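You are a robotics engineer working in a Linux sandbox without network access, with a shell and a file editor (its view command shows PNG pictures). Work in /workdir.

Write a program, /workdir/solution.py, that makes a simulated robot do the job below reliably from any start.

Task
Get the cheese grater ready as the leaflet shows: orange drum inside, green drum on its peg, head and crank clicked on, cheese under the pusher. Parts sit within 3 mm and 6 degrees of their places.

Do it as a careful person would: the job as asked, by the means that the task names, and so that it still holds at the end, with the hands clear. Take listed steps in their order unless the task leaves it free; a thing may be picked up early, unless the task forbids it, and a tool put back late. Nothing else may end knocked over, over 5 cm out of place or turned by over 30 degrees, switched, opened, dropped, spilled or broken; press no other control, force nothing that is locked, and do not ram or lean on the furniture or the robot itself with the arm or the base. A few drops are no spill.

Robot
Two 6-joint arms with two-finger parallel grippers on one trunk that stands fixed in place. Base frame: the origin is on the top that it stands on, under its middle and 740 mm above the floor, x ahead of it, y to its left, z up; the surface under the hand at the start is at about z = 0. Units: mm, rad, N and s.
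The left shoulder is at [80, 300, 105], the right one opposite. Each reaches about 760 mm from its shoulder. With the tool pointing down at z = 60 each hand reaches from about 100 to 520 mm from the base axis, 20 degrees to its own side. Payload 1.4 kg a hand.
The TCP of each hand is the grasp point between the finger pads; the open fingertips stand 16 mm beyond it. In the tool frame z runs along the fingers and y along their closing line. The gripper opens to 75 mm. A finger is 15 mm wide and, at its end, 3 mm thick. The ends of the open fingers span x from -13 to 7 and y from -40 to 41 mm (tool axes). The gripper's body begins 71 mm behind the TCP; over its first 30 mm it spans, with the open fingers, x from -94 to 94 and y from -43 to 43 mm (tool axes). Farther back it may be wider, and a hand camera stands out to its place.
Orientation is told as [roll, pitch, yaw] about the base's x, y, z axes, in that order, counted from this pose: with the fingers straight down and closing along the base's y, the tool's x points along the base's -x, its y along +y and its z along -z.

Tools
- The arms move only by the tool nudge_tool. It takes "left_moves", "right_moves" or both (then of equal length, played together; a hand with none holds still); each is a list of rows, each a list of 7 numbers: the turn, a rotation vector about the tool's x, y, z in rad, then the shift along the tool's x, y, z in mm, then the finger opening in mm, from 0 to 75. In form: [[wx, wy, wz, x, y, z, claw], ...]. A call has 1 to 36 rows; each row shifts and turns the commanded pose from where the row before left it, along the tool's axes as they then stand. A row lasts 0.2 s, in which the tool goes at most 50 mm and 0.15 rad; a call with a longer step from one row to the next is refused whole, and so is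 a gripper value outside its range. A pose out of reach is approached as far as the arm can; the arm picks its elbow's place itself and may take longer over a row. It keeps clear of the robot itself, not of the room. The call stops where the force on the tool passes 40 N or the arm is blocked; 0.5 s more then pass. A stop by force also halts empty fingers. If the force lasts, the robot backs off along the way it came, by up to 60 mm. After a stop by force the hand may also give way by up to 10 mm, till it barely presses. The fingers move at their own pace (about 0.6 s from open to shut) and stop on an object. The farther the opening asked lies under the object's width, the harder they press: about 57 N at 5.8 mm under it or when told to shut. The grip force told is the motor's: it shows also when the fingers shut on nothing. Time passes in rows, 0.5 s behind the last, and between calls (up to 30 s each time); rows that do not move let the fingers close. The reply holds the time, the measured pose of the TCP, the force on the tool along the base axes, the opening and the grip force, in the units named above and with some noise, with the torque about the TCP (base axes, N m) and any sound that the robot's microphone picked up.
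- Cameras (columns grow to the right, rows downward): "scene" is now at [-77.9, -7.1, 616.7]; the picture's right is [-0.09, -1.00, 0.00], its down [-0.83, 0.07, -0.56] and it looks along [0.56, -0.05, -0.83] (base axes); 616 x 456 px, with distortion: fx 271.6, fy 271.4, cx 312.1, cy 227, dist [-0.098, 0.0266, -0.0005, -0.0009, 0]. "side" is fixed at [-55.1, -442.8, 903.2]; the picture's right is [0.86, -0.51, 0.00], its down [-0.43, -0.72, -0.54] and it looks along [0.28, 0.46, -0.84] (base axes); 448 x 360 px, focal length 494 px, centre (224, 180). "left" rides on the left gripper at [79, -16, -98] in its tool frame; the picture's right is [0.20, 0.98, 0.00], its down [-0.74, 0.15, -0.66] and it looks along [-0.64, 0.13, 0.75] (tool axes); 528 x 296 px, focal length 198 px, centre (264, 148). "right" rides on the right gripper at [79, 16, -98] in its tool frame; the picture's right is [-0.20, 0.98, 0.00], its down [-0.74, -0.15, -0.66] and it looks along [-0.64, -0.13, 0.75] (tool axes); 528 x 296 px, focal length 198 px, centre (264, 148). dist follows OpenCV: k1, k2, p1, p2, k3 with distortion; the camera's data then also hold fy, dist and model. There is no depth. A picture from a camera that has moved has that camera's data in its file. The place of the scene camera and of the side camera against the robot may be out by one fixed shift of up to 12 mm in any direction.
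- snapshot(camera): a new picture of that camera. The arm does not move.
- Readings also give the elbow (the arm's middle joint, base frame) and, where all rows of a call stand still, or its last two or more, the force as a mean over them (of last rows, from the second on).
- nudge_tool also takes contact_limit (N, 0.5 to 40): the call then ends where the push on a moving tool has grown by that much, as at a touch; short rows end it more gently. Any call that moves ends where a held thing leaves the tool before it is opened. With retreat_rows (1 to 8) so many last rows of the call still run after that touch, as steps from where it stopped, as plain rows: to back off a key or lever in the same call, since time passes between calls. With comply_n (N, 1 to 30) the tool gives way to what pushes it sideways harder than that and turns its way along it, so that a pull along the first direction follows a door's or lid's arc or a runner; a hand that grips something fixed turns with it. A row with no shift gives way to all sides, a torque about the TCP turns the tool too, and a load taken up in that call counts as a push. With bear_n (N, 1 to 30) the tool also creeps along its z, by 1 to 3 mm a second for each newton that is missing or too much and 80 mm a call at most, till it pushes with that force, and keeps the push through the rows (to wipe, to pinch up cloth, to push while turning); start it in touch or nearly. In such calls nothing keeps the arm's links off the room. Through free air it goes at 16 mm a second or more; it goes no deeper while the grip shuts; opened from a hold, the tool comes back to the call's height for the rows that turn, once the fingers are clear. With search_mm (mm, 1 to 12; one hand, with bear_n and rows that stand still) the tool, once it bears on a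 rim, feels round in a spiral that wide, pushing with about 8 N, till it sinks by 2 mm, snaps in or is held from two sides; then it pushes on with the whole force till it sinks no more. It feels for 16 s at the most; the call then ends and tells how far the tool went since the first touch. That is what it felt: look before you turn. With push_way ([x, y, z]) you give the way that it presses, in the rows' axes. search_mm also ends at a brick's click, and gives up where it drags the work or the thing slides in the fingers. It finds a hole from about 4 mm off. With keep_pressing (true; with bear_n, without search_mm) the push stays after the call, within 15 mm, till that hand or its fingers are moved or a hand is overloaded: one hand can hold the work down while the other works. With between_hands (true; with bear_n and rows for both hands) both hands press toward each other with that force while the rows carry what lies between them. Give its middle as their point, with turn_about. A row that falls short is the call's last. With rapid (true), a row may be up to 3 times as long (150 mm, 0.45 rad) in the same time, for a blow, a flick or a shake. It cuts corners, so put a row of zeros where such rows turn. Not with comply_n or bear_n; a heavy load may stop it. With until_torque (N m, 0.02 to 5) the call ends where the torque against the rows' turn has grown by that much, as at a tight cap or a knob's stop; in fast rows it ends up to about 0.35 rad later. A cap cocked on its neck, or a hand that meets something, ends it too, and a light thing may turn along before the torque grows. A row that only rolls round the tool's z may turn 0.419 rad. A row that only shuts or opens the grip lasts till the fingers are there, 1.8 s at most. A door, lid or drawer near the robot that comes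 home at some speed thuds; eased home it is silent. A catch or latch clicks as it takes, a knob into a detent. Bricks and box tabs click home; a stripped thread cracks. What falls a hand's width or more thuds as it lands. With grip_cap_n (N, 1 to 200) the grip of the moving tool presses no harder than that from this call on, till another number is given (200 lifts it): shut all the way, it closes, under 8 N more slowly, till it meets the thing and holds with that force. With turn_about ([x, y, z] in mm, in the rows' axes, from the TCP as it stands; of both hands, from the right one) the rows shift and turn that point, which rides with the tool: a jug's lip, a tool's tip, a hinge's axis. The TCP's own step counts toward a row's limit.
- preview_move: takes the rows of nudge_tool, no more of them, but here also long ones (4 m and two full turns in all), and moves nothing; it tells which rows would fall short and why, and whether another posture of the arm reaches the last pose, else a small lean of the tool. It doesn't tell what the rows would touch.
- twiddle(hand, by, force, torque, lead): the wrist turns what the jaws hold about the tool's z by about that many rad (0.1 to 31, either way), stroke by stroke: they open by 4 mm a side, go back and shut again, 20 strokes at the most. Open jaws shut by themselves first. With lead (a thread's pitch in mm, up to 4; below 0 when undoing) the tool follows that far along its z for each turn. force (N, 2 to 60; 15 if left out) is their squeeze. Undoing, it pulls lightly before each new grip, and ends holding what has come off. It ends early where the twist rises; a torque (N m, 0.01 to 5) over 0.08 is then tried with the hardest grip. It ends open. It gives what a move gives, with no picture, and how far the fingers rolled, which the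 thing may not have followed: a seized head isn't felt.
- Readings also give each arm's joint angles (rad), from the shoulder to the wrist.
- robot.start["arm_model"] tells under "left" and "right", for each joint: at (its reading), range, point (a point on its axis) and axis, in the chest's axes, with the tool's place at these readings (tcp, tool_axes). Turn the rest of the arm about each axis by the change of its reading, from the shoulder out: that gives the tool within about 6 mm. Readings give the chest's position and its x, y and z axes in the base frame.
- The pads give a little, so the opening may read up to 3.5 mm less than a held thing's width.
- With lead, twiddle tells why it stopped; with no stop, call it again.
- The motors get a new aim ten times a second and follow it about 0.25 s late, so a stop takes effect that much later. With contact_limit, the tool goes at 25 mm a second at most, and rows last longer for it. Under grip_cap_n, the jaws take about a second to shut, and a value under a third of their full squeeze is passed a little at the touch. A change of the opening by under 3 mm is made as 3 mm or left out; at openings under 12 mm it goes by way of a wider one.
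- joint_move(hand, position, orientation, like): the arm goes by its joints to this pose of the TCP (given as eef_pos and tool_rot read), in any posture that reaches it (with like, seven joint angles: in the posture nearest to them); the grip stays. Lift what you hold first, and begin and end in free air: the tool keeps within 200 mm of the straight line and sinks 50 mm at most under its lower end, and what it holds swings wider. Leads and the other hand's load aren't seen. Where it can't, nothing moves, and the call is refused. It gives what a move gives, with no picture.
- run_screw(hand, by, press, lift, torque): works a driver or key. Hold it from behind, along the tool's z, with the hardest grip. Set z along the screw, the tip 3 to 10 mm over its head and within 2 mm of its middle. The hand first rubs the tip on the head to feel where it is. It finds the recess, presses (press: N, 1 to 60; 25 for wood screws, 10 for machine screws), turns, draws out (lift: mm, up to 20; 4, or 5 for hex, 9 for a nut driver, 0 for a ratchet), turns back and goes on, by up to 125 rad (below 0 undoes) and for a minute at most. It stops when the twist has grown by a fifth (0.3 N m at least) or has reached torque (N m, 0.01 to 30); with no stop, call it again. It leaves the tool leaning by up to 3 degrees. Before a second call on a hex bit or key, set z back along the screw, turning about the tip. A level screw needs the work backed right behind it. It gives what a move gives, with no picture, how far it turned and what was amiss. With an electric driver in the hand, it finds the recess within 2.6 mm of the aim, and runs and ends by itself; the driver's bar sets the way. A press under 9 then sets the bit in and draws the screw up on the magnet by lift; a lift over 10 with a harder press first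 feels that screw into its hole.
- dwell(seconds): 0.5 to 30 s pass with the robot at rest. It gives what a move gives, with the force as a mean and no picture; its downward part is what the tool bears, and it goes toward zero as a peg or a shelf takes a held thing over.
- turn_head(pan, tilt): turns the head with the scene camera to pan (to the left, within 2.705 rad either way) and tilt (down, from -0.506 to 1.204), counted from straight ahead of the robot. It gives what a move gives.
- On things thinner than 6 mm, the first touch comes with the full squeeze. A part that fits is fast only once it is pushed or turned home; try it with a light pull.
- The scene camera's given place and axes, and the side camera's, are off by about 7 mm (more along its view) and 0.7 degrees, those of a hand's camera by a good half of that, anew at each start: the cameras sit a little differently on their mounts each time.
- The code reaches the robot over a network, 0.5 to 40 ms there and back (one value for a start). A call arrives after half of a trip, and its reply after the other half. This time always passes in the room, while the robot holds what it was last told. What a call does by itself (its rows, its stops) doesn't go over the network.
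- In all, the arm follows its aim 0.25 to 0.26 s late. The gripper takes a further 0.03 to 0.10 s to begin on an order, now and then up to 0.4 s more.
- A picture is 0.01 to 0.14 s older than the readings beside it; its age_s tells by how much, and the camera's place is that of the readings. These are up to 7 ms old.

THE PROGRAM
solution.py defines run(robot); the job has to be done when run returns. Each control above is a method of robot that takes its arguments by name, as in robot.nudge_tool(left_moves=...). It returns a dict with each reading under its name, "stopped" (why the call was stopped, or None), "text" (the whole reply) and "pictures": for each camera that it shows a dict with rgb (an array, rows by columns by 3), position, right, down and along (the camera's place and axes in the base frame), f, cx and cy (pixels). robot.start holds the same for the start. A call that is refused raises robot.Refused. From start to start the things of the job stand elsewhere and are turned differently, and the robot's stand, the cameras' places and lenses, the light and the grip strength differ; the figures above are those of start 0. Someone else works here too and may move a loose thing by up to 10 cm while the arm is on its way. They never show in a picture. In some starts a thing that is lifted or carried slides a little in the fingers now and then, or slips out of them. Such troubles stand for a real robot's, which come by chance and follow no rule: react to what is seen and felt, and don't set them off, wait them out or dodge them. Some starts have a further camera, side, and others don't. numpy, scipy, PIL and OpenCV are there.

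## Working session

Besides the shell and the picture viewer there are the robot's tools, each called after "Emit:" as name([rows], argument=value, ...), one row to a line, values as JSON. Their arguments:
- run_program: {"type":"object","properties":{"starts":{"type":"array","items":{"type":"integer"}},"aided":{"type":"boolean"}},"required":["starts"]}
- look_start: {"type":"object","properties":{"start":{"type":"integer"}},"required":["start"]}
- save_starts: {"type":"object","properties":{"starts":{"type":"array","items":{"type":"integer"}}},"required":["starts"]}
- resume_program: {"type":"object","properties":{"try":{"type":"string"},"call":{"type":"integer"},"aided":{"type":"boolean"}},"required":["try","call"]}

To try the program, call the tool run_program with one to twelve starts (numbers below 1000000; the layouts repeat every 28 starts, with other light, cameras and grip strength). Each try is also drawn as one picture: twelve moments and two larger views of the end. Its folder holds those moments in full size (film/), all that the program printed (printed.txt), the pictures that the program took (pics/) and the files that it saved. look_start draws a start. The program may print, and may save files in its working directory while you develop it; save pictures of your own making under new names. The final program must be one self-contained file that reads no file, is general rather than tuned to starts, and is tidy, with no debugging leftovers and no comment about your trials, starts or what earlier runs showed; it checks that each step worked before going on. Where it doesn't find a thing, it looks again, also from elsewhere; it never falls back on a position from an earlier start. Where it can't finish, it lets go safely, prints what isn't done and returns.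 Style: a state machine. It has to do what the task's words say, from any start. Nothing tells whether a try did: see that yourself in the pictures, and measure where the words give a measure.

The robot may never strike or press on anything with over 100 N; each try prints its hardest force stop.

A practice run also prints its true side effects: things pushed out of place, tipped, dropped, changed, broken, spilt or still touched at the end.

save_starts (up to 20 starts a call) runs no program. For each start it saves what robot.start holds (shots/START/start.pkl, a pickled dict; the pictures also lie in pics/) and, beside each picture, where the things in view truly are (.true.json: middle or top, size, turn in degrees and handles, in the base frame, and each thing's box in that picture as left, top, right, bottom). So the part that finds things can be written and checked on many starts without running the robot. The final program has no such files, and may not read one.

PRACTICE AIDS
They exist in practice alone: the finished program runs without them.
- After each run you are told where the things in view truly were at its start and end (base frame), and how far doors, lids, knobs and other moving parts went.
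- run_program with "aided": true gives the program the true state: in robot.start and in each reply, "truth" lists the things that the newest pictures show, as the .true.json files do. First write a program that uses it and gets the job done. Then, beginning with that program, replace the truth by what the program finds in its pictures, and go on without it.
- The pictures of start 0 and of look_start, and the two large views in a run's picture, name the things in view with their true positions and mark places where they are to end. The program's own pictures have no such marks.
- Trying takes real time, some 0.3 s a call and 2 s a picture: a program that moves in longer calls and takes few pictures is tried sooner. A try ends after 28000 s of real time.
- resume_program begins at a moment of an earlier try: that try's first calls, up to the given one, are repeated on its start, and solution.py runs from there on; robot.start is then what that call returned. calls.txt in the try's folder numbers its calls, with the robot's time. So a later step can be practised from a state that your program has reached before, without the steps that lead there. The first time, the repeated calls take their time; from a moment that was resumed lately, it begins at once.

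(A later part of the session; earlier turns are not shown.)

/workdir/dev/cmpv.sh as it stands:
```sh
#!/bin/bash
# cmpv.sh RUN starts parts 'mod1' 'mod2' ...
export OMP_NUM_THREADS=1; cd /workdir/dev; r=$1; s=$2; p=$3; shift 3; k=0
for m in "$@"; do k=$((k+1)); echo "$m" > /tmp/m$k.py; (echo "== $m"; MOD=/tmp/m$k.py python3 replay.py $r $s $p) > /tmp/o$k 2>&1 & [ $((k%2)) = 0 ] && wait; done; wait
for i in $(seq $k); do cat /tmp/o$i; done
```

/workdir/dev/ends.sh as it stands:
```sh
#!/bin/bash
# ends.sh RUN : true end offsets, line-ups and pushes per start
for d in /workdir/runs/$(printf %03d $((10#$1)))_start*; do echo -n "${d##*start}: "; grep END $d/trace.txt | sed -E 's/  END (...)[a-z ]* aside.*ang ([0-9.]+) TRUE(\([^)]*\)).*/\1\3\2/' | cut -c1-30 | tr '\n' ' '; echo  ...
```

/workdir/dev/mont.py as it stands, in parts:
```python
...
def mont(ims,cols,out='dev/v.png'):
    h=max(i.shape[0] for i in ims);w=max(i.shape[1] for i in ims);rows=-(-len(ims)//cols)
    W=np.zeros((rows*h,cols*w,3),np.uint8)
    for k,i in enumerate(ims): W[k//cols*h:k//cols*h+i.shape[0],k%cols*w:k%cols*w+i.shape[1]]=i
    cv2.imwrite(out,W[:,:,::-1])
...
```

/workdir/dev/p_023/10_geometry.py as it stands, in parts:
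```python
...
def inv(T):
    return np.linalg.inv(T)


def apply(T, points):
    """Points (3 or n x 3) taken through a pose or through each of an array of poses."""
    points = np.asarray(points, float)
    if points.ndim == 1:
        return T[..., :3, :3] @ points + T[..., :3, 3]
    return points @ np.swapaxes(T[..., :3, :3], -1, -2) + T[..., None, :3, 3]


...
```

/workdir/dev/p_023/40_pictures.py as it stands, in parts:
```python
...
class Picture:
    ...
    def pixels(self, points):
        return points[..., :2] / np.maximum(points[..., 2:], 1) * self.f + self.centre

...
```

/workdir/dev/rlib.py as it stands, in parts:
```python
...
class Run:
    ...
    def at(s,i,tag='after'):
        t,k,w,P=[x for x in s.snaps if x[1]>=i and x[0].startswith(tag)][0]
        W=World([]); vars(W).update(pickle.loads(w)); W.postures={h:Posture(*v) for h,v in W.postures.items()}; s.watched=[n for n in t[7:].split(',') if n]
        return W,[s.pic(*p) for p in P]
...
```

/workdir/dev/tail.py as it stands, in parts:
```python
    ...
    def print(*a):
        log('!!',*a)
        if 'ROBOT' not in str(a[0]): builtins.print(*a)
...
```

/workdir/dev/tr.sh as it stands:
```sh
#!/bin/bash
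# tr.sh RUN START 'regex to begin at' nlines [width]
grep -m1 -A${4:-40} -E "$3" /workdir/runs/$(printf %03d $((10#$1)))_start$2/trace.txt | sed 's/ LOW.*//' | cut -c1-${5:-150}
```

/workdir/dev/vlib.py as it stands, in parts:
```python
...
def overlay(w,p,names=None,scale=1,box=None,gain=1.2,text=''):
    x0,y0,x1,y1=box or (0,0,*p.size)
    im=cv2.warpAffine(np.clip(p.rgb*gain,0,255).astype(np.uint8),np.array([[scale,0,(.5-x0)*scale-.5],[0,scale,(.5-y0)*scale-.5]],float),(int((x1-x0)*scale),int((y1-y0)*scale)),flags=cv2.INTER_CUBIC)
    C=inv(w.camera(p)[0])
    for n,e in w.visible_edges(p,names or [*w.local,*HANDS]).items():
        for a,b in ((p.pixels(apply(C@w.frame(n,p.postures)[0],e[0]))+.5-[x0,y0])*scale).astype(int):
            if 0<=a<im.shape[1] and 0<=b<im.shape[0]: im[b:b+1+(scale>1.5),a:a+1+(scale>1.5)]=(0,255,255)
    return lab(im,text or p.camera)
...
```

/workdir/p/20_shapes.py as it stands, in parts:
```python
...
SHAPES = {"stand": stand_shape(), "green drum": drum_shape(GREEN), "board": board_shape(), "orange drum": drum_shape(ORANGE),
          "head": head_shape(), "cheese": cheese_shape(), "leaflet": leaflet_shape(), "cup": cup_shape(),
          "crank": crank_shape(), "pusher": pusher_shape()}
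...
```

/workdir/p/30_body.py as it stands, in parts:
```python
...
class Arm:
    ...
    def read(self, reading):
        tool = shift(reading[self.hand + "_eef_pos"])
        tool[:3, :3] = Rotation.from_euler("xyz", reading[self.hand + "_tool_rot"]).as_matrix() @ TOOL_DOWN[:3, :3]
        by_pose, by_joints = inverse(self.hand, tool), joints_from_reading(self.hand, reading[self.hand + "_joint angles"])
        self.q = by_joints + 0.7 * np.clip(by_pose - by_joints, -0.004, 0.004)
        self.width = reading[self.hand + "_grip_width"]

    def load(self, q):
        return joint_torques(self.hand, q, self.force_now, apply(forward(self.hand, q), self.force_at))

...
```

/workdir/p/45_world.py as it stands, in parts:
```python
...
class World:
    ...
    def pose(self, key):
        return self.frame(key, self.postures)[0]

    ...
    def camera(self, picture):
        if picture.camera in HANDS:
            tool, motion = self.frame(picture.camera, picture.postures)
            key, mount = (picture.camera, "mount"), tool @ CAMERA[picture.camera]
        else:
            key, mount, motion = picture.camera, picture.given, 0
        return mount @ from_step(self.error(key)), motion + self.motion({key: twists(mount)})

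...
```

Emit:
run_program(starts=[1,4,6,7,10,11,12,13,14,15,16,18], aided=true)

```text
start 1: the program ran to its end; ended at 970 s after 532 calls; force stops 0; side effects: none; picture: runs/025_start1/film.png
truly, at the start (base frame, mm): grater stand middle [220.0, 24.0, 64.0], turned 105.0 degrees; catch cup middle [401.0, 155.0, 41.0], turned 55.0 degrees; coarse drum middle [196.0, 387.0, 73.0], turned -73.0 degrees; fine drum middle [417.0, 39.0, 73.0], turned 0.0 degrees; cheddar cube middle [175.0, -226.0, 24.0], turned -67.0 degrees; food pusher middle [390.0, 395.0, 44.0], turned -21.0 degrees; grater head middle [225.0, 230.0, 83.0], turned -49.0 degrees; grater crank middle [453.0, -266.0, 35.0], turned 79.0 degrees; short beech board middle [326.0, 48.0, 6.0], turned -88.0 degrees; cheese grater leaflet middle [615.0, 40.0, 133.0], turned -89.0 degrees; long beech board middle [305.0, 75.0, -154.0], turned -90.0 degrees; green napkin middle [423.0, -660.0, 17.0], its own corners [[508.0, -719.0, 3.0], [439.0, -671.0, 1.0], [324.0, -587.0, 1.0], [425.0, -709.0, 40.0]], 19% lying open; red napkin middle [179.0, -669.0, 19.0], its own corners [[229.0, -734.0, 1.0], [243.0, -616.0, 2.0], [156.0, -545.0, 1.0], [120.0, -793.0, 1.0]], 32% lying open
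truly, at the end (base frame, mm): grater stand middle [309.0, -25.0, 66.0], turned -102.0 degrees; catch cup middle [285.0, 30.0, 59.0], turned 18.0 degrees; coarse drum middle [267.0, -52.0, 155.0], turned 168.0 degrees; fine drum middle [352.0, -70.0, 91.0], turned -15.0 degrees; cheddar cube middle [174.0, -226.0, 24.0], turned -68.0 degrees; food pusher middle [390.0, 394.0, 44.0], turned -21.0 degrees; grater head middle [268.0, -50.0, 168.0], turned -102.0 degrees; grater crank middle [253.0, -119.0, 123.0], turned 76.0 degrees; short beech board middle [326.0, 48.0, 6.0], turned -88.0 degrees; red napkin middle [179.0, -669.0, 19.0], its own corners [[229.0, -734.0, 1.0], [243.0, -616.0, 2.0], [156.0, -545.0, 1.0], [120.0, -793.0, 1.0]], 32% lying open
choose: no way to grip and place the cheese
choose: no way to grip and place the cheese
choose: no way to grip and place the cheese
choose: no way to grip and place the cheese
choose: no way to grip and place the cheese
choose: no way to grip and place the cheese
Not done: cheese, pusher
calls 533 clock 970 cpu 108

start 4: the program ran to its end; ended at 840 s after 521 calls; force stops 0; side effects: none; picture: runs/025_start4/film.png
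truly, at the start (base frame, mm): grater stand middle [181.0, -105.0, 63.0], turned 106.0 degrees; catch cup middle [399.0, 62.0, 41.0], turned 98.0 degrees; coarse drum middle [256.0, 217.0, 73.0], turned -72.0 degrees; fine drum middle [352.0, -311.0, 73.0], turned 144.0 degrees; cheddar cube middle [354.0, -470.0, 30.0], turned 16.0 degrees; food pusher middle [435.0, 225.0, 44.0], turned 169.0 degrees; grater head middle [218.0, 73.0, 83.0], turned -90.0 degrees; grater crank middle [272.0, -464.0, 35.0], turned -81.0 degrees; short beech board middle [329.0, -123.0, 6.0], turned -88.0 degrees; cheese grater leaflet middle [604.0, -139.0, 133.0], turned -92.0 degrees
truly, at the end (base frame, mm): grater stand middle [310.0, 29.0, 66.0], turned -103.0 degrees; catch cup middle [287.0, 84.0, 59.0], turned 71.0 degrees; coarse drum middle [268.0, 3.0, 155.0], turned 168.0 degrees; fine drum middle [354.0, -17.0, 91.0], turned -169.0 degrees; cheddar cube middle [267.0, -3.0, 200.0], turned 79.0 degrees; food pusher middle [269.0, -2.0, 250.0], turned 78.0 degrees; grater head middle [269.0, 5.0, 168.0], turned -102.0 degrees; grater crank middle [254.0, -64.0, 124.0], turned -10.0 degrees; short beech board middle [329.0, -123.0, 6.0], turned -88.0 degrees
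take: the crank is not where it was
The grater is ready.
calls 522 clock 840 cpu 101

start 6: the program ran to its end; ended at 938 s after 595 calls; force stops 0; side effects: none; picture: runs/025_start6/film.png
truly, at the start (base frame, mm): grater stand middle [206.0, -90.0, 64.0], turned 96.0 degrees; catch cup middle [410.0, -7.0, 41.0], turned -157.0 degrees; coarse drum middle [107.0, 161.0, 27.0], turned -104.0 degrees; fine drum middle [360.0, -187.0, 73.0], turned -90.0 degrees; cheddar cube middle [340.0, -359.0, 30.0], turned -12.0 degrees; food pusher middle [438.0, 323.0, 44.0], turned 123.0 degrees; grater head middle [288.0, 119.0, 83.0], turned 150.0 degrees; grater crank middle [269.0, -330.0, 35.0], turned -61.0 degrees; cheese grater leaflet middle [606.0, -120.0, 133.0], turned -88.0 degrees; short beech board middle [335.0, -25.0, 6.0], turned -90.0 degrees
truly, at the end (base frame, mm): grater stand middle [312.0, 3.0, 66.0], turned -97.0 degrees; catch cup middle [283.0, 56.0, 59.0], turned -137.0 degrees; coarse drum middle [272.0, -27.0, 155.0], turned -43.0 degrees; fine drum middle [359.0, -38.0, 91.0], turned -70.0 degrees; cheddar cube middle [271.0, -34.0, 200.0], turned 84.0 degrees; food pusher middle [270.0, -34.0, 250.0], turned 84.0 degrees; grater head middle [273.0, -26.0, 168.0], turned -96.0 degrees; grater crank middle [265.0, -95.0, 123.0], turned 132.0 degrees; short beech board middle [335.0, -26.0, 6.0], turned -90.0 degrees
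fit: stopped in row 7 (right hand): the held thing left the tool; the commanded pose is now the measured one
The grater is ready.
calls 596 clock 938 cpu 106

start 7: the program ran to its end; ended at 905 s after 553 calls; force stops 0; side effects: none; picture: runs/025_start7/film.png
truly, at the start (base frame, mm): grater stand middle [152.0, -135.0, 63.0], turned 3.0 degrees; catch cup middle [372.0, -53.0, 41.0], turned -13.0 degrees; coarse drum middle [158.0, 209.0, 73.0], turned 91.0 degrees; fine drum middle [355.0, -192.0, 73.0], turned 54.0 degrees; cheddar cube middle [250.0, -264.0, 30.0], turned 33.0 degrees; food pusher middle [246.0, 46.0, 44.0], turned 3.0 degrees; grater head middle [152.0, 113.0, 83.0], turned 73.0 degrees; grater crank middle [160.0, -384.0, 35.0], turned 19.0 degrees; short beech board middle [279.0, -89.0, 6.0], turned -88.0 degrees; cheese grater leaflet middle [567.0, -84.0, 133.0], turned -89.0 degrees
truly, at the end (base frame, mm): grater stand middle [279.0, -28.0, 66.0], turned -104.0 degrees; catch cup middle [256.0, 27.0, 59.0], turned -13.0 degrees; coarse drum middle [237.0, -53.0, 155.0], turned -74.0 degrees; fine drum middle [321.0, -74.0, 91.0], turned 84.0 degrees; cheddar cube middle [237.0, -57.0, 200.0], turned 166.0 degrees; food pusher middle [237.0, -58.0, 250.0], turned -104.0 degrees; grater head middle [237.0, -52.0, 168.0], turned -104.0 degrees; grater crank middle [221.0, -120.0, 124.0], turned -41.0 degrees; short beech board middle [279.0, -89.0, 6.0], turned -88.0 degrees
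set_aside: a pose is out of the right arm's reach
The grater is ready.
calls 554 clock 905 cpu 106

start 10: the program ran to its end; ended at 710 s after 449 calls; force stops 0; side effects: none; picture: runs/025_start10/film.png
truly, at the start (base frame, mm): grater stand middle [230.0, -100.0, 66.0], turned -121.0 degrees; catch cup middle [379.0, 119.0, 41.0], turned -88.0 degrees; coarse drum middle [221.0, 212.0, 73.0], turned -171.0 degrees; fine drum middle [423.0, -249.0, 73.0], turned 41.0 degrees; cheddar cube middle [462.0, -346.0, 30.0], turned 171.0 degrees; food pusher middle [436.0, 241.0, 44.0], turned -64.0 degrees; grater head middle [181.0, 117.0, 83.0], turned 92.0 degrees; grater crank middle [183.0, -302.0, 35.0], turned 11.0 degrees; short beech board middle [315.0, -74.0, 6.0], turned -88.0 degrees; cheese grater leaflet middle [598.0, -55.0, 133.0], turned -91.0 degrees
truly, at the end (base frame, mm): grater stand middle [309.0, -51.0, 66.0], turned -103.0 degrees; catch cup middle [285.0, 3.0, 59.0], turned -113.0 degrees; coarse drum middle [267.0, -77.0, 155.0], turned -12.0 degrees; fine drum middle [353.0, -96.0, 91.0], turned 70.0 degrees; cheddar cube middle [266.0, -82.0, 200.0], turned -103.0 degrees; food pusher middle [267.0, -82.0, 250.0], turned -102.0 degrees; grater head middle [267.0, -75.0, 168.0], turned -102.0 degrees; grater crank middle [253.0, -144.0, 124.0], turned -9.0 degrees; short beech board middle [316.0, -74.0, 6.0], turned -88.0 degrees
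The grater is ready.
calls 450 clock 710 cpu 88

start 11: the program ran to its end; ended at 893 s after 536 calls; force stops 0; side effects: none; picture: runs/025_start11/film.png
truly, at the start (base frame, mm): grater stand middle [310.0, -123.0, 66.0], turned 89.0 degrees; catch cup middle [405.0, 65.0, 41.0], turned -90.0 degrees; coarse drum middle [240.0, 204.0, 73.0], turned 173.0 degrees; fine drum middle [354.0, -281.0, 73.0], turned -146.0 degrees; cheddar cube middle [315.0, -369.0, 30.0], turned 116.0 degrees; food pusher middle [392.0, 208.0, 44.0], turned 170.0 degrees; grater head middle [253.0, 51.0, 83.0], turned -123.0 degrees; grater crank middle [310.0, -473.0, 35.0], turned 30.0 degrees; short beech board middle [335.0, -125.0, 6.0], turned -90.0 degrees; cheese grater leaflet middle [611.0, -77.0, 133.0], turned -88.0 degrees; long beech board middle [305.0, -125.0, -154.0], turned -90.0 degrees
truly, at the end (base frame, mm): grater stand middle [327.0, -25.0, 66.0], turned -104.0 degrees; catch cup middle [305.0, 30.0, 59.0], turned -141.0 degrees; coarse drum middle [284.0, -50.0, 155.0], turned 168.0 degrees; fine drum middle [370.0, -73.0, 91.0], turned -116.0 degrees; cheddar cube middle [284.0, -54.0, 200.0], turned 178.0 degrees; food pusher middle [281.0, -56.0, 250.0], turned 77.0 degrees; grater head middle [285.0, -49.0, 168.0], turned -103.0 degrees; grater crank middle [268.0, -117.0, 123.0], turned 118.0 degrees; short beech board middle [336.0, -125.0, 6.0], turned -90.0 degrees
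survey: not found: cheese
The grater is ready.
calls 537 clock 893 cpu 99

start 12: the program ran to its end; ended at 698 s after 471 calls; force stops 0; side effects: none; picture: runs/025_start12/film.png
truly, at the start (base frame, mm): grater stand middle [191.0, -60.0, 63.0], turned 173.0 degrees; catch cup middle [418.0, 66.0, 41.0], turned -24.0 degrees; coarse drum middle [222.0, 372.0, 73.0], turned 162.0 degrees; fine drum middle [442.0, -139.0, 73.0], turned -10.0 degrees; cheddar cube middle [406.0, -269.0, 30.0], turned -151.0 degrees; food pusher middle [410.0, 485.0, 21.0], turned 163.0 degrees; grater head middle [302.0, 115.0, 83.0], turned 5.0 degrees; grater crank middle [243.0, -220.0, 35.0], turned -178.0 degrees; short beech board middle [335.0, 75.0, 6.0], turned -90.0 degrees; cheese grater leaflet middle [595.0, 34.0, 133.0], turned -89.0 degrees; green napkin middle [424.0, -660.0, 17.0], its own corners [[508.0, -719.0, 3.0], [439.0, -671.0, 1.0], [324.0, -587.0, 1.0], [425.0, -709.0, 40.0]], 19% lying open; red napkin middle [179.0, -669.0, 19.0], its own corners [[229.0, -734.0, 1.0], [243.0, -616.0, 2.0], [156.0, -545.0, 1.0], [120.0, -793.0, 1.0]], 32% lying open
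truly, at the end (base frame, mm): grater stand middle [311.0, -28.0, 66.0], turned -103.0 degrees; catch cup middle [288.0, 27.0, 59.0], turned -43.0 degrees; coarse drum middle [270.0, -54.0, 155.0], turned -13.0 degrees; fine drum middle [356.0, -73.0, 91.0], turned 5.0 degrees; cheddar cube middle [268.0, -62.0, 200.0], turned -105.0 degrees; food pusher middle [270.0, -60.0, 250.0], turned 78.0 degrees; grater head middle [271.0, -52.0, 168.0], turned -103.0 degrees; grater crank middle [254.0, -121.0, 124.0], turned 165.0 degrees; short beech board middle [335.0, 75.0, 6.0], turned -90.0 degrees; red napkin middle [179.0, -669.0, 19.0], its own corners [[229.0, -734.0, 1.0], [243.0, -616.0, 2.0], [156.0, -545.0, 1.0], [120.0, -793.0, 1.0]], 32% lying open
The grater is ready.
calls 472 clock 698 cpu 91

start 13: the program ran to its end; ended at 885 s after 571 calls; force stops 0; side effects: none; picture: runs/025_start13/film.png
truly, at the start (base frame, mm): grater stand middle [296.0, -148.0, 66.0], turned -89.0 degrees; catch cup middle [354.0, 61.0, 41.0], turned 103.0 degrees; coarse drum middle [275.0, 172.0, 73.0], turned 126.0 degrees; fine drum middle [361.0, -344.0, 73.0], turned -93.0 degrees; cheddar cube middle [366.0, -467.0, 30.0], turned 99.0 degrees; food pusher middle [416.0, 279.0, 21.0], turned -3.0 degrees; grater head middle [187.0, 6.0, 83.0], turned -12.0 degrees; grater crank middle [247.0, -345.0, 35.0], turned -125.0 degrees; short beech board middle [316.0, -147.0, 6.0], turned -89.0 degrees; cheese grater leaflet middle [601.0, -185.0, 133.0], turned -85.0 degrees
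truly, at the end (base frame, mm): grater stand middle [306.0, -28.0, 66.0], turned -103.0 degrees; catch cup middle [284.0, 27.0, 59.0], turned 105.0 degrees; coarse drum middle [265.0, -54.0, 155.0], turned -13.0 degrees; fine drum middle [349.0, -75.0, 91.0], turned -48.0 degrees; cheddar cube middle [264.0, -60.0, 200.0], turned 167.0 degrees; food pusher middle [264.0, -60.0, 250.0], turned -104.0 degrees; grater head middle [266.0, -52.0, 168.0], turned -103.0 degrees; grater crank middle [249.0, -121.0, 124.0], turned 166.0 degrees; short beech board middle [316.0, -147.0, 6.0], turned -89.0 degrees
The grater is ready.
calls 572 clock 885 cpu 98

start 14: the program ran to its end; ended at 757 s after 487 calls; force stops 0; side effects: none; picture: runs/025_start14/film.png
truly, at the start (base frame, mm): grater stand middle [302.0, 14.0, 66.0], turned -3.0 degrees; catch cup middle [405.0, 165.0, 41.0], turned -90.0 degrees; coarse drum middle [560.0, 329.0, 28.0], turned -78.0 degrees; fine drum middle [443.0, -192.0, 73.0], turned 115.0 degrees; cheddar cube middle [225.0, -279.0, 30.0], turned 126.0 degrees; food pusher middle [288.0, 301.0, 44.0], turned 47.0 degrees; grater head middle [275.0, 172.0, 83.0], turned -90.0 degrees; grater crank middle [274.0, -186.0, 35.0], turned -115.0 degrees; short beech board middle [335.0, -25.0, 6.0], turned -90.0 degrees; cheese grater leaflet middle [619.0, -20.0, 133.0], turned -91.0 degrees
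truly, at the end (base frame, mm): grater stand middle [324.0, -6.0, 66.0], turned -105.0 degrees; catch cup middle [303.0, 49.0, 59.0], turned -125.0 degrees; coarse drum middle [283.0, -31.0, 155.0], turned 165.0 degrees; fine drum middle [367.0, -52.0, 91.0], turned 145.0 degrees; cheddar cube middle [284.0, -36.0, 200.0], turned 165.0 degrees; food pusher middle [283.0, -37.0, 250.0], turned 75.0 degrees; grater head middle [283.0, -30.0, 168.0], turned -105.0 degrees; grater crank middle [265.0, -98.0, 124.0], turned -57.0 degrees; short beech board middle [335.0, -25.0, 6.0], turned -90.0 degrees
release: the stand is not where it was
The grater is ready.
calls 488 clock 757 cpu 91

start 15: the program ran to its end; ended at 1047 s after 660 calls; force stops 0; side effects: none; picture: runs/025_start15/film.png
truly, at the start (base frame, mm): grater stand middle [197.0, 2.0, 63.0], turned -5.0 degrees; catch cup middle [375.0, 184.0, 41.0], turned -97.0 degrees; coarse drum middle [325.0, 300.0, 73.0], turned 155.0 degrees; fine drum middle [441.0, -74.0, 73.0], turned 24.0 degrees; cheddar cube middle [206.0, -170.0, 30.0], turned 160.0 degrees; food pusher middle [427.0, 268.0, 44.0], turned -177.0 degrees; grater head middle [213.0, 218.0, 83.0], turned -167.0 degrees; grater crank middle [424.0, -364.0, 35.0], turned 56.0 degrees; short beech board middle [340.0, -21.0, 6.0], turned -91.0 degrees; cheese grater leaflet middle [613.0, -65.0, 133.0], turned -88.0 degrees
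truly, at the end (base frame, mm): grater stand middle [320.0, 1.0, 66.0], turned -103.0 degrees; catch cup middle [297.0, 56.0, 59.0], turned -68.0 degrees; coarse drum middle [279.0, -25.0, 155.0], turned -13.0 degrees; fine drum middle [364.0, -46.0, 91.0], turned 29.0 degrees; cheddar cube middle [278.0, -31.0, 200.0], turned 168.0 degrees; food pusher middle [279.0, -30.0, 250.0], turned 77.0 degrees; grater head middle [280.0, -24.0, 168.0], turned -103.0 degrees; grater crank middle [263.0, -92.0, 124.0], turned 171.0 degrees; short beech board middle [341.0, -20.0, 6.0], turned -91.0 degrees
take: the cup is not where it was
The grater is ready.
calls 661 clock 1047 cpu 117

start 16: the program ran to its end; ended at 1056 s after 702 calls; force stops 0; side effects: none; picture: runs/025_start16/film.png
truly, at the start (base frame, mm): grater stand middle [295.0, -159.0, 66.0], turned 96.0 degrees; catch cup middle [399.0, 32.0, 41.0], turned -100.0 degrees; coarse drum middle [205.0, 308.0, 28.0], turned -159.0 degrees; fine drum middle [451.0, -231.0, 73.0], turned 104.0 degrees; cheddar cube middle [387.0, -399.0, 30.0], turned -125.0 degrees; food pusher middle [343.0, 276.0, 21.0], turned 161.0 degrees; grater head middle [270.0, 127.0, 83.0], turned -15.0 degrees; grater crank middle [192.0, -383.0, 34.0], turned -178.0 degrees; short beech board middle [331.0, -137.0, 6.0], turned -88.0 degrees; cheese grater leaflet middle [610.0, -122.0, 133.0], turned -87.0 degrees
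truly, at the end (base frame, mm): grater stand middle [344.0, -55.0, 66.0], turned -102.0 degrees; catch cup middle [320.0, -1.0, 59.0], turned -130.0 degrees; coarse drum middle [303.0, -80.0, 155.0], turned -13.0 degrees; fine drum middle [387.0, -100.0, 91.0], turned 134.0 degrees; cheddar cube middle [301.0, -86.0, 200.0], turned -103.0 degrees; food pusher middle [300.0, -85.0, 250.0], turned 77.0 degrees; grater head middle [303.0, -79.0, 168.0], turned -103.0 degrees; grater crank middle [286.0, -147.0, 124.0], turned 168.0 degrees; short beech board middle [332.0, -137.0, 6.0], turned -88.0 degrees
fit: the crank does not go home
take: the cheese is not where it was
The grater is ready.
calls 703 clock 1056 cpu 120

start 18: the program ran to its end; ended at 862 s after 533 calls; force stops 0; side effects: none; picture: runs/025_start18/film.png
truly, at the start (base frame, mm): grater stand middle [277.0, -169.0, 66.0], turned -90.0 degrees; catch cup middle [352.0, 21.0, 41.0], turned 148.0 degrees; coarse drum middle [295.0, 202.0, 73.0], turned -37.0 degrees; fine drum middle [449.0, -280.0, 73.0], turned 85.0 degrees; cheddar cube middle [326.0, -322.0, 30.0], turned 147.0 degrees; food pusher middle [446.0, 140.0, 44.0], turned 60.0 degrees; grater head middle [203.0, 61.0, 83.0], turned 57.0 degrees; grater crank middle [251.0, -359.0, 35.0], turned 50.0 degrees; short beech board middle [335.0, -125.0, 6.0], turned -90.0 degrees; cheese grater leaflet middle [598.0, -95.0, 133.0], turned -91.0 degrees
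truly, at the end (base frame, mm): grater stand middle [344.0, -47.0, 66.0], turned -103.0 degrees; catch cup middle [321.0, 7.0, 59.0], turned 141.0 degrees; coarse drum middle [303.0, -73.0, 156.0], turned -13.0 degrees; fine drum middle [387.0, -93.0, 91.0], turned 115.0 degrees; cheddar cube middle [303.0, -81.0, 200.0], turned -14.0 degrees; food pusher middle [303.0, -80.0, 250.0], turned 77.0 degrees; grater head middle [303.0, -72.0, 168.0], turned -104.0 degrees; grater crank middle [287.0, -140.0, 124.0], turned 4.0 degrees; short beech board middle [335.0, -125.0, 6.0], turned -90.0 degrees
take: the cup is not where it was
The grater is ready.
calls 534 clock 862 cpu 102
```

```bash
cd /workdir; dev/ends.sh 25; grep -H 'ROBOT' runs/025_*/trace.txt | grep -v 'heard: snap' | cut -c10-230; python3 -c "
import json;d=json.load(open('/workdir/shots/0/pics/000_scene.true.json'))
for t in (d if isinstance(d,list) else d['things']): print(t)" | cut -c1-420
```

```text
1: cup(0.6 0.4 0.0)0.3 gre(-1.6 0.5 0.5)0.2 hea(0.4 -0.2 0.1)0.7 ora(-0.7 -0.5 -1.7)0.6 cra(-0.4 -0.3 -2.1)0.5   END cheese  err(0.3 1.2 1.0)   END pusher  err(-0.6 3.8 -1.  lineups 5
10: cup(-0.4 -1.0 0.0)0.1 gre(0.2 1.2 0.5)0.2 hea(-0.2 0.1 0.1)0.9 ora(0.3 -0.5 -1.7)0.6 cra(0.6 -0.3 -1.1)1.2 che(0.4 -0.5 0.0)0.5 pus(1.5 0.0 0.0)1.6  lineups 7
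11: cup(0.7 -0.4 0.0)0.2 gre(-0.0 -1.0 0.5)0.4 hea(0.2 -0.6 0.1)2.0 ora(-0.7 0.5 -1.7)0.7 cra(-1.2 0.4 -2.1)0.9 che(0.5 1.4 0.0)0.6 pus(-2.4 0.0 0.0)1.9  lineups 7
12: cup(0.6 -0.0 0.0)0.5 gre(1.2 1.2 0.5)0.4 hea(1.8 0.1 0.1)1.1 ora(-0.7 -0.5 -1.7)1.3 cra(-1.2 -0.6 -1.1)1.9 che(-1.5 -3.6 0.0)0.8 pus(0.6 -1.0 0.0)1.7  lineups 7
13: cup(1.6 -0.0 0.0)0.8 gre(-0.8 -0.8 0.5)2.0 hea(1.8 0.1 0.1)1.1 ora(-0.7 -0.5 -1.7)0.4 cra(-1.2 -0.6 -1.1)1.2 che(-0.5 -1.6 0.0)4.4 pus(-0.4 -1.0 0.0)1.8  lineups 10
14: cup(0.7 -0.8 0.0)0.6 gre(0.8 1.7 0.5)0.1 hea(1.6 -1.4 0.1)1.1 ora(0.4 0.4 -1.7)0.6 cra(0.2 -0.2 -1.1)3.9 che(2.7 0.4 0.0)0.3 pus(1.9 -0.0 0.0)3.0  lineups 7
15: cup(0.6 -0.0 0.0)0.5 gre(0.2 -0.8 0.5)1.0 hea(1.8 -0.9 0.1)3.1 ora(-0.7 0.5 -1.7)1.0 cra(-1.2 0.4 -1.1)1.3 che(-0.5 -0.6 0.0)0.8 pus(0.6 1.0 0.0)3.0  lineups 11
16: cup(0.6 -0.6 0.0)0.4 gre(-1.6 0.5 0.5)0.8 hea(0.4 0.8 0.1)0.7 ora(0.3 0.5 -1.7)1.2 cra(-1.2 0.4 -1.1)1.3 che(-0.5 -0.6 0.0)0.6 pus(-1.4 1.0 0.0)2.2  lineups 12
18: cup(0.6 -1.0 0.0)0.0 gre(-0.8 0.2 0.5)0.6 hea(0.8 -0.9 0.1)1.3 ora(0.4 0.5 -0.7)0.7 cra(1.0 0.1 -1.1)1.4 che(1.6 -2.6 0.0)0.5 pus(1.7 -1.0 0.0)2.9  lineups 7
4: cup(0.6 -0.0 0.0)0.2 gre(0.2 0.2 0.5)0.3 hea(0.8 0.1 0.1)1.2 ora(-0.7 -0.5 -1.7)0.7 cra(-0.4 -0.3 -1.1)2.2 che(-0.6 -1.5 0.0)2.2 pus(1.5 0.0 0.0)3.2  lineups 8
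6: cup(0.2 0.7 0.0)0.2 gre(-1.4 0.4 0.5)0.5 hea(0.0 -0.6 0.1)3.6 ora(-0.8 0.5 -1.7)0.4 cra(-0.7 0.8 -2.1)0.6 che(-1.3 -1.4 0.0)0.2 pus(-2.2 -0.8 0.0)2.7  lineups 7
7: cup(-0.3 -0.4 0.0)0.2 gre(-1.0 1.0 0.5)0.2 hea(0.2 -0.6 0.1)0.8 ora(0.4 0.5 -1.7)0.2 cra(1.0 0.1 -1.1)1.2 che(1.6 1.4 0.0)0.9 pus(1.7 1.0 0.0)3.4  lineups 7
start6/trace.txt:!!   [467] ROBOT stopped in row 7 (right hand): the held thing left the tool; the commanded pose is now the measured one []
{'name': 'grater stand', 'centre': [312.0, -101.0, 66.0], 'size': [200.0, 180.0, 108.0], 'yaw': -89.0, 'tilt': 0, 'foot_top_z': [12.0, 120.0], 'box': [294, 197, 378, 262]}
{'name': 'catch cup', 'centre': [372.0, 94.0, 41.0], 'size': [88.0, 86.0, 58.0], 'yaw': -171.0, 'tilt': 0, 'foot_top_z': [12.0, 70.0], 'box': [239, 190, 274, 222]}
{'name': 'coarse drum', 'centre': [111.0, 163.0, 28.0], 'size': [58.0, 58.0, 121.0], 'yaw': -92.0, 'tilt': 91, 'foot_top_z': [-12.0, 67.0], 'box': [209, 280, 239, 341]}
{'name': 'fine drum', 'centre': [411.0, -242.0, 73.0], 'size': [58.0, 58.0, 121.0], 'yaw': -91.0, 'tilt': 0, 'foot_top_z': [12.0, 133.0], 'box': [368, 165, 395, 206]}
{'name': 'cheddar cube', 'centre': [153.0, -139.0, 18.0], 'size': [36.0, 36.0, 36.0], 'yaw': -12.0, 'tilt': 90, 'foot_top_z': [0.0, 36.0], 'box': [350, 273, 368, 295]}
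{'name': 'food pusher', 'centre': [365.0, 246.0, 44.0], 'size': [52.0, 46.0, 64.0], 'yaw': 110.0, 'tilt': 0, 'foot_top_z': [12.0, 76.0], 'box': [185, 199, 213, 230]}
{'name': 'grater head', 'centre': [270.0, 95.0, 83.0], 'size': [86.0, 64.0, 141.0], 'yaw': -89.0, 'tilt': 0, 'foot_top_z': [12.0, 153.0], 'box': [232, 206, 274, 256]}
{'name': 'grater crank', 'centre': [204.0, -303.0, 35.0], 'size': [89.0, 26.0, 46.0], 'yaw': -27.0, 'tilt': 0, 'foot_top_z': [12.0, 58.0], 'box': [412, 237, 432, 275]}
{'name': 'short beech board', 'centre': [332.0, -101.0, 6.0], 'size': [720.0, 280.0, 12.0], 'yaw': -89.0, 'tilt': 0, 'foot_top_z': [0.0, 12.0], 'box': [189, 178, 458, 285]}
{'name': 'cheese grater leaflet', 'centre': [613.0, -153.0, 133.0], 'size': [420.0, 193.0, 265.0], 'yaw': -88.0, 'tilt': 0, 'foot_top_z': [0.0, 265.0], 'box': [260, 62, 413, 181]}
```

```bash
cd /workdir; for s in 12 18 14; do echo == $s; dev/tr.sh 25 $s 'TAKE.*cheese.*True' 32 140 | grep -E 'TAKE.*che|cheese.*out|claw' | grep -v pusher; grep 'END head' runs/025_start$s/trace.txt; done
```

```text
== 12
TAKE [365] t=566 cpu=79 cheese right seated=True cost 3.5 w36 at(-7.7 0.0 37.4) z(0.7 0.4 -0.6)->(0.2 0.8 -0.6) (407.3 -264.4 12.4)->(268.2 
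  [378] claw right 0 -> 35.4 force 6.3
  [384] cheese 0.72/171 aside(-0.9 -3.1 -0.1) out 77.9 ang 0.5 TRUE(-1.5 -4.6 77.0) err(1.2 3.4 1.5) dyaw 0.4 tilt 1.1/1
  [387] cheese 0.69/157 aside(2.6 -1.4 -0.0) out 70.3 ang 1.7 TRUE(1.5 -2.6 70.0) err(1.3 3.5 0.9) dyaw -1.1 tilt 1.4/1
  [390] cheese 0.47/171 aside(-1.5 -0.8 -0.0) out 63.0 ang 2.2 TRUE(-1.5 -1.6 63.0) err(0.7 3.4 0.6) dyaw -1.5 tilt 2.1/1
  [393] cheese 0.72/158 aside(1.3 -0.5 -0.0) out 65.5 ang 0.9 TRUE(0.5 -0.6 65.0) err(0.8 3.0 1.2) dyaw -2.1 tilt 1.1/2
  [396] cheese 0.47/177 aside(-0.5 0.7 0.0) out 63.5 ang 1.2 TRUE(-1.5 0.4 63.0) err(1.2 2.9 1.3) dyaw -3.4 tilt 1.5/1
  [399] cheese 0.45/108 aside(0.7 -1.1 -0.0) out 50.1 ang 0.9 TRUE(-0.5 0.4 50.0) err(1.5 1.5 0.9) dyaw -4.4 tilt 0.5/1
  [402] cheese 0.65/75 aside(1.4 3.0 0.0) out 35.2 ang 5.8 TRUE(-0.5 0.4 37.0) err(1.5 4.2 -1.2) dyaw -1.5 tilt 5.8/1
  [405] cheese 0.67/67 aside(1.5 -1.8 -0.0) out 32.7 ang 0.3 TRUE(0.5 -3.6 34.0) err(1.1 4.8 -0.7) dyaw -1.2 tilt 0.7/4
  [408] cheese 0.64/63 aside(1.7 -1.5 -0.0) out 31.2 ang 0.3 TRUE(0.5 -2.6 33.0) err(1.2 4.0 -1.1) dyaw -1.5 tilt 0.8/4
  [411] cheese 0.61/63 aside(1.7 -1.6 -0.0) out 30.5 ang 0.4 TRUE(0.5 -2.6 32.0) err(1.2 4.0 -0.8) dyaw -1.8 tilt 0.8/4
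  [414] cheese 0.63/62 aside(2.0 -1.6 -0.0) out 30.2 ang 0.4 TRUE(0.5 -2.6 32.0) err(1.4 4.0 -1.0) dyaw -1.8 tilt 0.8/4
  [417] cheese 0.63/62 aside(2.0 -1.4 -0.0) out 30.2 ang 0.5 TRUE(0.5 -2.6 32.0) err(1.4 4.1 -1.0) dyaw -1.8 tilt 1.0/4
  END head  aside(0.7 1.7 -0.0) out -0.6 ang 1.1 TRUE(1.8 0.1 0.1) err(-0.2 4.5 0.1) dyaw 0.9 tilt 0.7/1
== 18
TAKE [436] t=738 cpu=90 cheese right seated=True cost 3.4 w36 at(-8.7 0.0 36.0) z(0.3 0.4 -0.9)->(0.2 0.8 -0.5) (333.7 -309.9 30.7)->(300.9 
  [444] claw right 0 -> 35.8 force 6.2
  [451] cheese 0.90/118 aside(-3.8 -3.0 -0.1) out 77.4 ang 1.1 TRUE(-4.4 -5.6 77.0) err(0.4 -3.1 1.7) dyaw -28.1 tilt 1.5/91
  [454] cheese 0.91/114 aside(0.9 0.9 0.0) out 68.7 ang 0.7 TRUE(0.6 -1.6 68.0) err(-0.7 -3.0 2.0) dyaw -13.4 tilt 1.4/91
  [457] cheese 0.90/114 aside(-0.6 0.6 0.0) out 65.0 ang 0.3 TRUE(-1.4 -1.6 64.0) err(-0.2 -3.1 2.3) dyaw 3.7 tilt 1.2/91
  [460] cheese 0.76/82 aside(-0.3 0.2 0.0) out 52.2 ang 0.2 TRUE(-0.4 -1.6 51.0) err(-0.7 -3.3 2.5) dyaw 4.3 tilt 1.1/91
  [463] cheese 0.86/58 aside(-0.6 0.2 0.0) out 38.7 ang 1.2 TRUE(-0.4 -1.6 39.0) err(-1.4 -3.0 1.0) dyaw -23.5 tilt 1.8/91
  [466] cheese 0.80/50 aside(-1.4 0.1 0.0) out 33.7 ang 0.5 TRUE(-1.4 -1.6 34.0) err(-0.7 -2.9 1.2) dyaw 22.4 tilt 1.5/91
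  [469] cheese 0.83/47 aside(-1.5 0.1 0.0) out 33.4 ang 0.4 TRUE(-1.4 -1.6 34.0) err(-0.9 -2.8 0.9) dyaw 22.8 tilt 1.3/90
  [472] cheese 0.82/46 aside(-1.4 0.0 0.0) out 33.3 ang 0.4 TRUE(-1.4 -1.6 34.0) err(-0.9 -2.8 0.9) dyaw 21.9 tilt 1.3/90
  [475] cheese 0.83/47 aside(-1.4 0.1 0.0) out 33.4 ang 0.4 TRUE(-1.4 -1.6 34.0) err(-0.9 -2.7 1.0) dyaw 20.5 tilt 1.4/90
  [478] claw right 40 -> 39.8 force 0.0
  [479] claw right 58 -> 57.8 force 0.2
  [482] cheese 0.00/0 aside(-0.3 -0.0 0.0) out -1.6 ang 0.4 TRUE(1.6 -2.6 0.0) err(-2.8 -1.0 -0.2) dyaw 21.4 tilt 1.3/90
  END head  aside(0.1 0.7 -0.0) out 0.1 ang 1.3 TRUE(0.8 -0.9 0.1) err(-0.0 -2.8 1.7) dyaw -0.1 tilt 0.6/1
== 14
TAKE [404] t=649 cpu=81 cheese left seated=True cost 4.3 w36 at(-8.7 0.0 36.0) z(0.5 -0.7 -0.5)->(0.8 -0.2 -0.5) (232.1 -278.7 12.8)->(287.9
  [415] claw left 0 -> 35.5 force 6.9
  [421] cheese 0.72/146 aside(-4.2 -1.9 0.1) out 81.4 ang 2.5 TRUE(-0.3 -2.6 81.0) err(6.5 2.7 1.5) dyaw -0.0 tilt 3.9/5
  [424] cheese 0.79/144 aside(-1.6 -0.3 0.0) out 65.5 ang 1.1 TRUE(1.7 -0.6 65.0) err(6.5 2.7 1.7) dyaw 1.1 tilt 2.6/3
  [427] cheese 0.77/144 aside(-0.5 -0.8 0.0) out 63.8 ang 0.6 TRUE(2.7 -0.6 64.0) err(6.5 2.4 1.0) dyaw 0.8 tilt 2.1/2
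  [430] cheese 0.79/87 aside(0.6 -0.5 -0.0) out 51.0 ang 0.6 TRUE(3.7 -0.6 51.0) err(6.2 2.9 1.2) dyaw 1.0 tilt 2.1/2
  [433] cheese 0.75/60 aside(0.5 0.4 -0.0) out 38.8 ang 0.3 TRUE(2.7 0.4 39.0) err(6.6 2.8 1.0) dyaw 1.8 tilt 2.1/2
  [436] cheese 0.77/53 aside(1.1 0.2 -0.0) out 35.8 ang 0.2 TRUE(3.7 0.4 36.0) err(6.0 2.3 1.1) dyaw 1.7 tilt 1.9/2
  [439] claw left 40 -> 39.6 force 0.1
  [440] claw left 58 -> 57.4 force 0.1
  [443] cheese 0.00/0 aside(1.0 0.6 -0.0) out 0.6 ang 0.2 TRUE(2.7 0.4 0.0) err(5.5 2.7 2.0) dyaw 0.7 tilt 1.8/2
  [454] claw left 0 -> 51.1 force 56.3
  END head  aside(-0.2 -0.1 0.0) out 0.0 ang 1.1 TRUE(1.6 -1.4 0.1) err(6.4 2.7 1.3) dyaw 0.4 tilt 1.5/1
```

```bash
cd /workdir/dev; export OMP_NUM_THREADS=1; RAW=1.3 python3 rlib.py 25 12 393:cheese:55 396:cheese:55 402:cheese:55
```

```text
(no output)
```

View /workdir/dev/v.png

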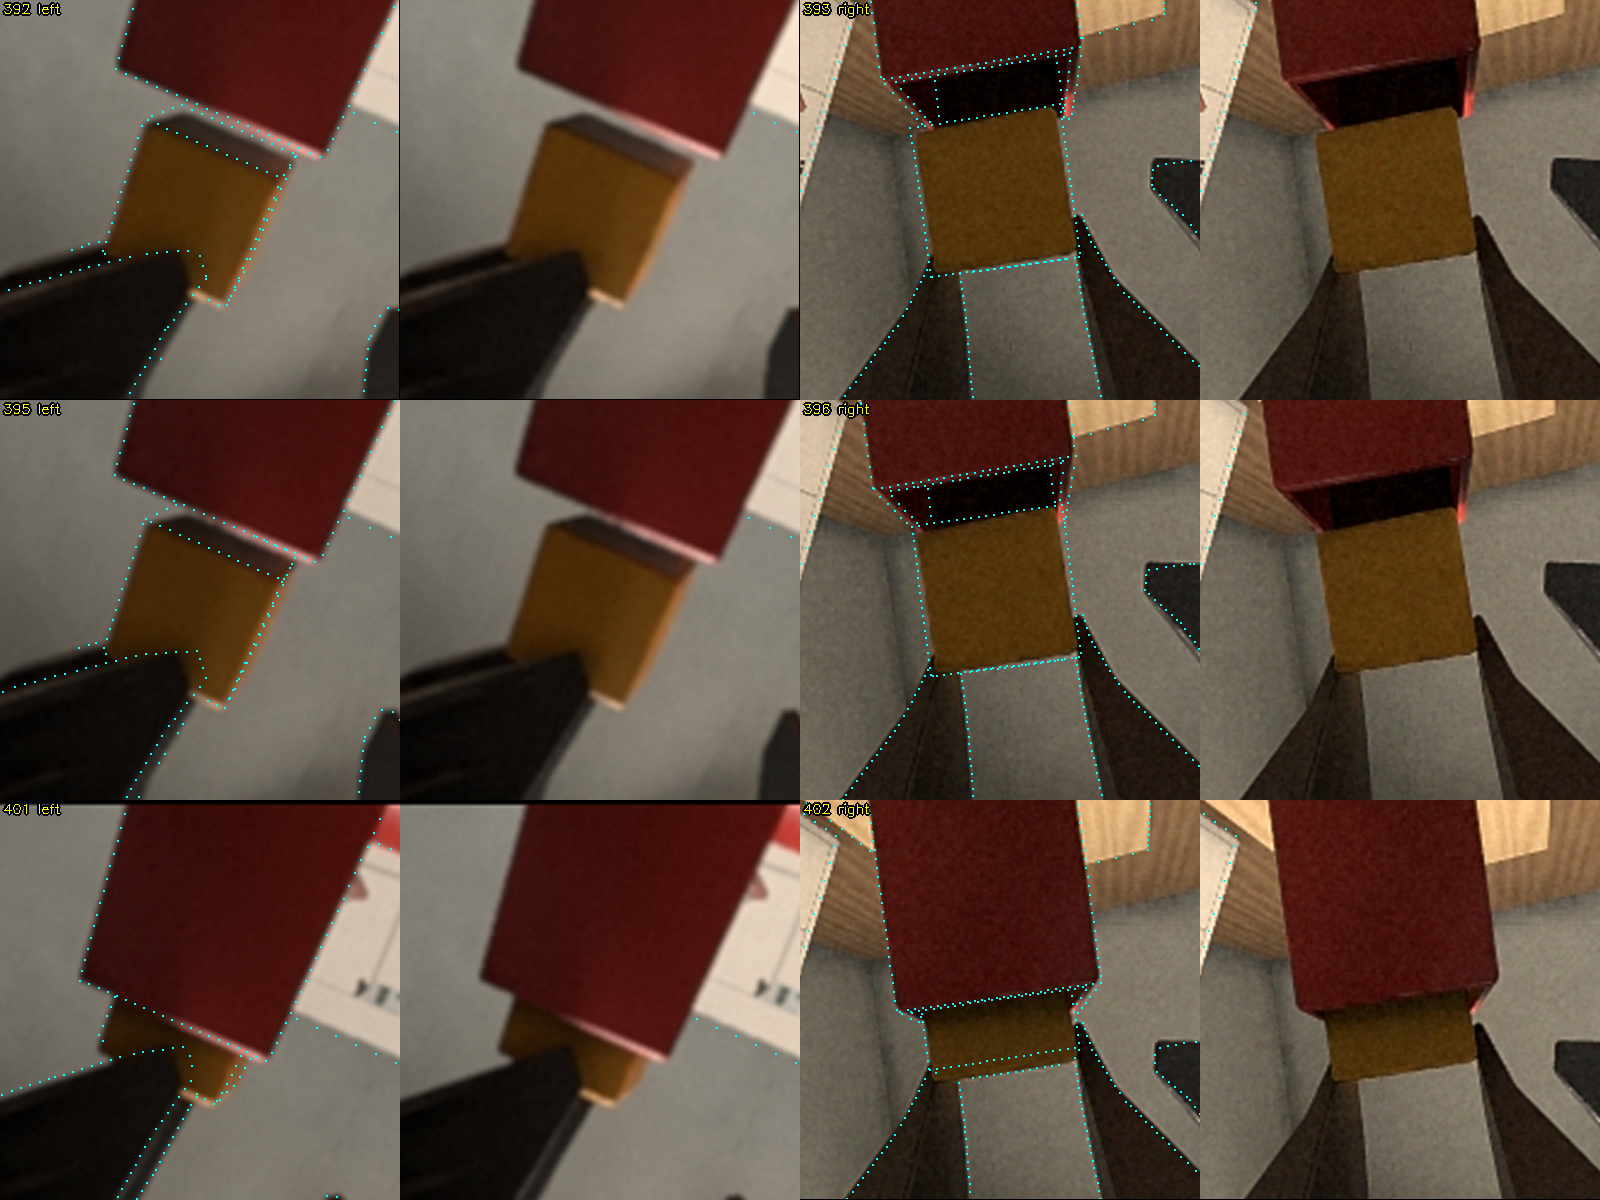

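```bash
cd /workdir/dev; R() { echo "r=$1;SHAPES['cheese'].mesh=Mesh(stack([(36-2*r*(1-math.sin(a)),36-2*r*(1-math.sin(a)),r-r*math.cos(a)+(36-2*r)*(k>3)) for k,a in enumerate(np.array([0,30,60,90,90,120,150,180])*DEG)],YELLOW,corner=r))"; }; S() { echo "a=$1;SHAPES['cheese'].mesh=Mesh(stack([(a,a,18-a/2),(a,a,18+a/2)],YELLOW))"; }
Q=1 ./cmpv.sh 25 4,6,7,10,11,12,13,14,15,16,18 che pass "$(R 1.5)" "$(R 2.2)" "$(R 3)" "$(S 35.2)" "$(S 34.6)" | cut -c1-100
```

```text
== pass
cheese       mean [-0.05  0.32  0.1   0.76  0.54] rms [0.42 0.59 0.47]
== r=1.5;SHAPES['cheese'].mesh=Mesh(stack([(36-2*r*(1-math.sin(a)),36-2*r*(1-math.sin(a)),r-r*math.c
cheese       mean [0.06 0.08 0.21 0.86 0.53] rms [0.42 0.43 0.45]
== r=2.2;SHAPES['cheese'].mesh=Mesh(stack([(36-2*r*(1-math.sin(a)),36-2*r*(1-math.sin(a)),r-r*math.c
cheese       mean [ 0.12 -0.07  0.23  0.86  0.53] rms [0.44 0.57 0.45]
== r=3;SHAPES['cheese'].mesh=Mesh(stack([(36-2*r*(1-math.sin(a)),36-2*r*(1-math.sin(a)),r-r*math.cos
cheese       mean [ 0.06 -0.07  0.24  0.87  0.54] rms [0.4  0.55 0.45]
== a=35.2;SHAPES['cheese'].mesh=Mesh(stack([(a,a,18-a/2),(a,a,18+a/2)],YELLOW))
cheese       mean [-0.06  0.13  0.15  0.81  0.54] rms [0.46 0.48 0.41]
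== a=34.6;SHAPES['cheese'].mesh=Mesh(stack([(a,a,18-a/2),(a,a,18+a/2)],YELLOW))
cheese       mean [-0.03  0.06  0.05  0.79  0.55] rms [0.45 0.49 0.72]
```

```bash
cd /workdir/dev; export OMP_NUM_THREADS=1; cat > t.py <<'E'
from rlib import *
import re
ims=[]
for s in (12,13,4,16,15,18):
    R=Run(25,s); L=open(R.dir+'/trace.txt').read()
    i=int(re.findall(r'\[(\d+)\] pusher \S+ aside',L)[0])
    w,P=R.at(i); n='pusher'
    for p in P:
        c=apply(inv(w.camera(p)[0])@w.pose(n),SHAPES[n].mesh.centre); u=p.pixels(c); r=55*p.f/c[2]
        ims.append(overlay(w,p,['pusher'],133/r,(*(u-r),*(u+r)),text=f'{s} {p.camera}')); ims.append(overlay(w,p,['leaflet'],133/r,(*(u-r),*(u+r)),text=' '))
mont(ims,6,'v.png')
E
python3 t.py
```

```text
(no output)
```

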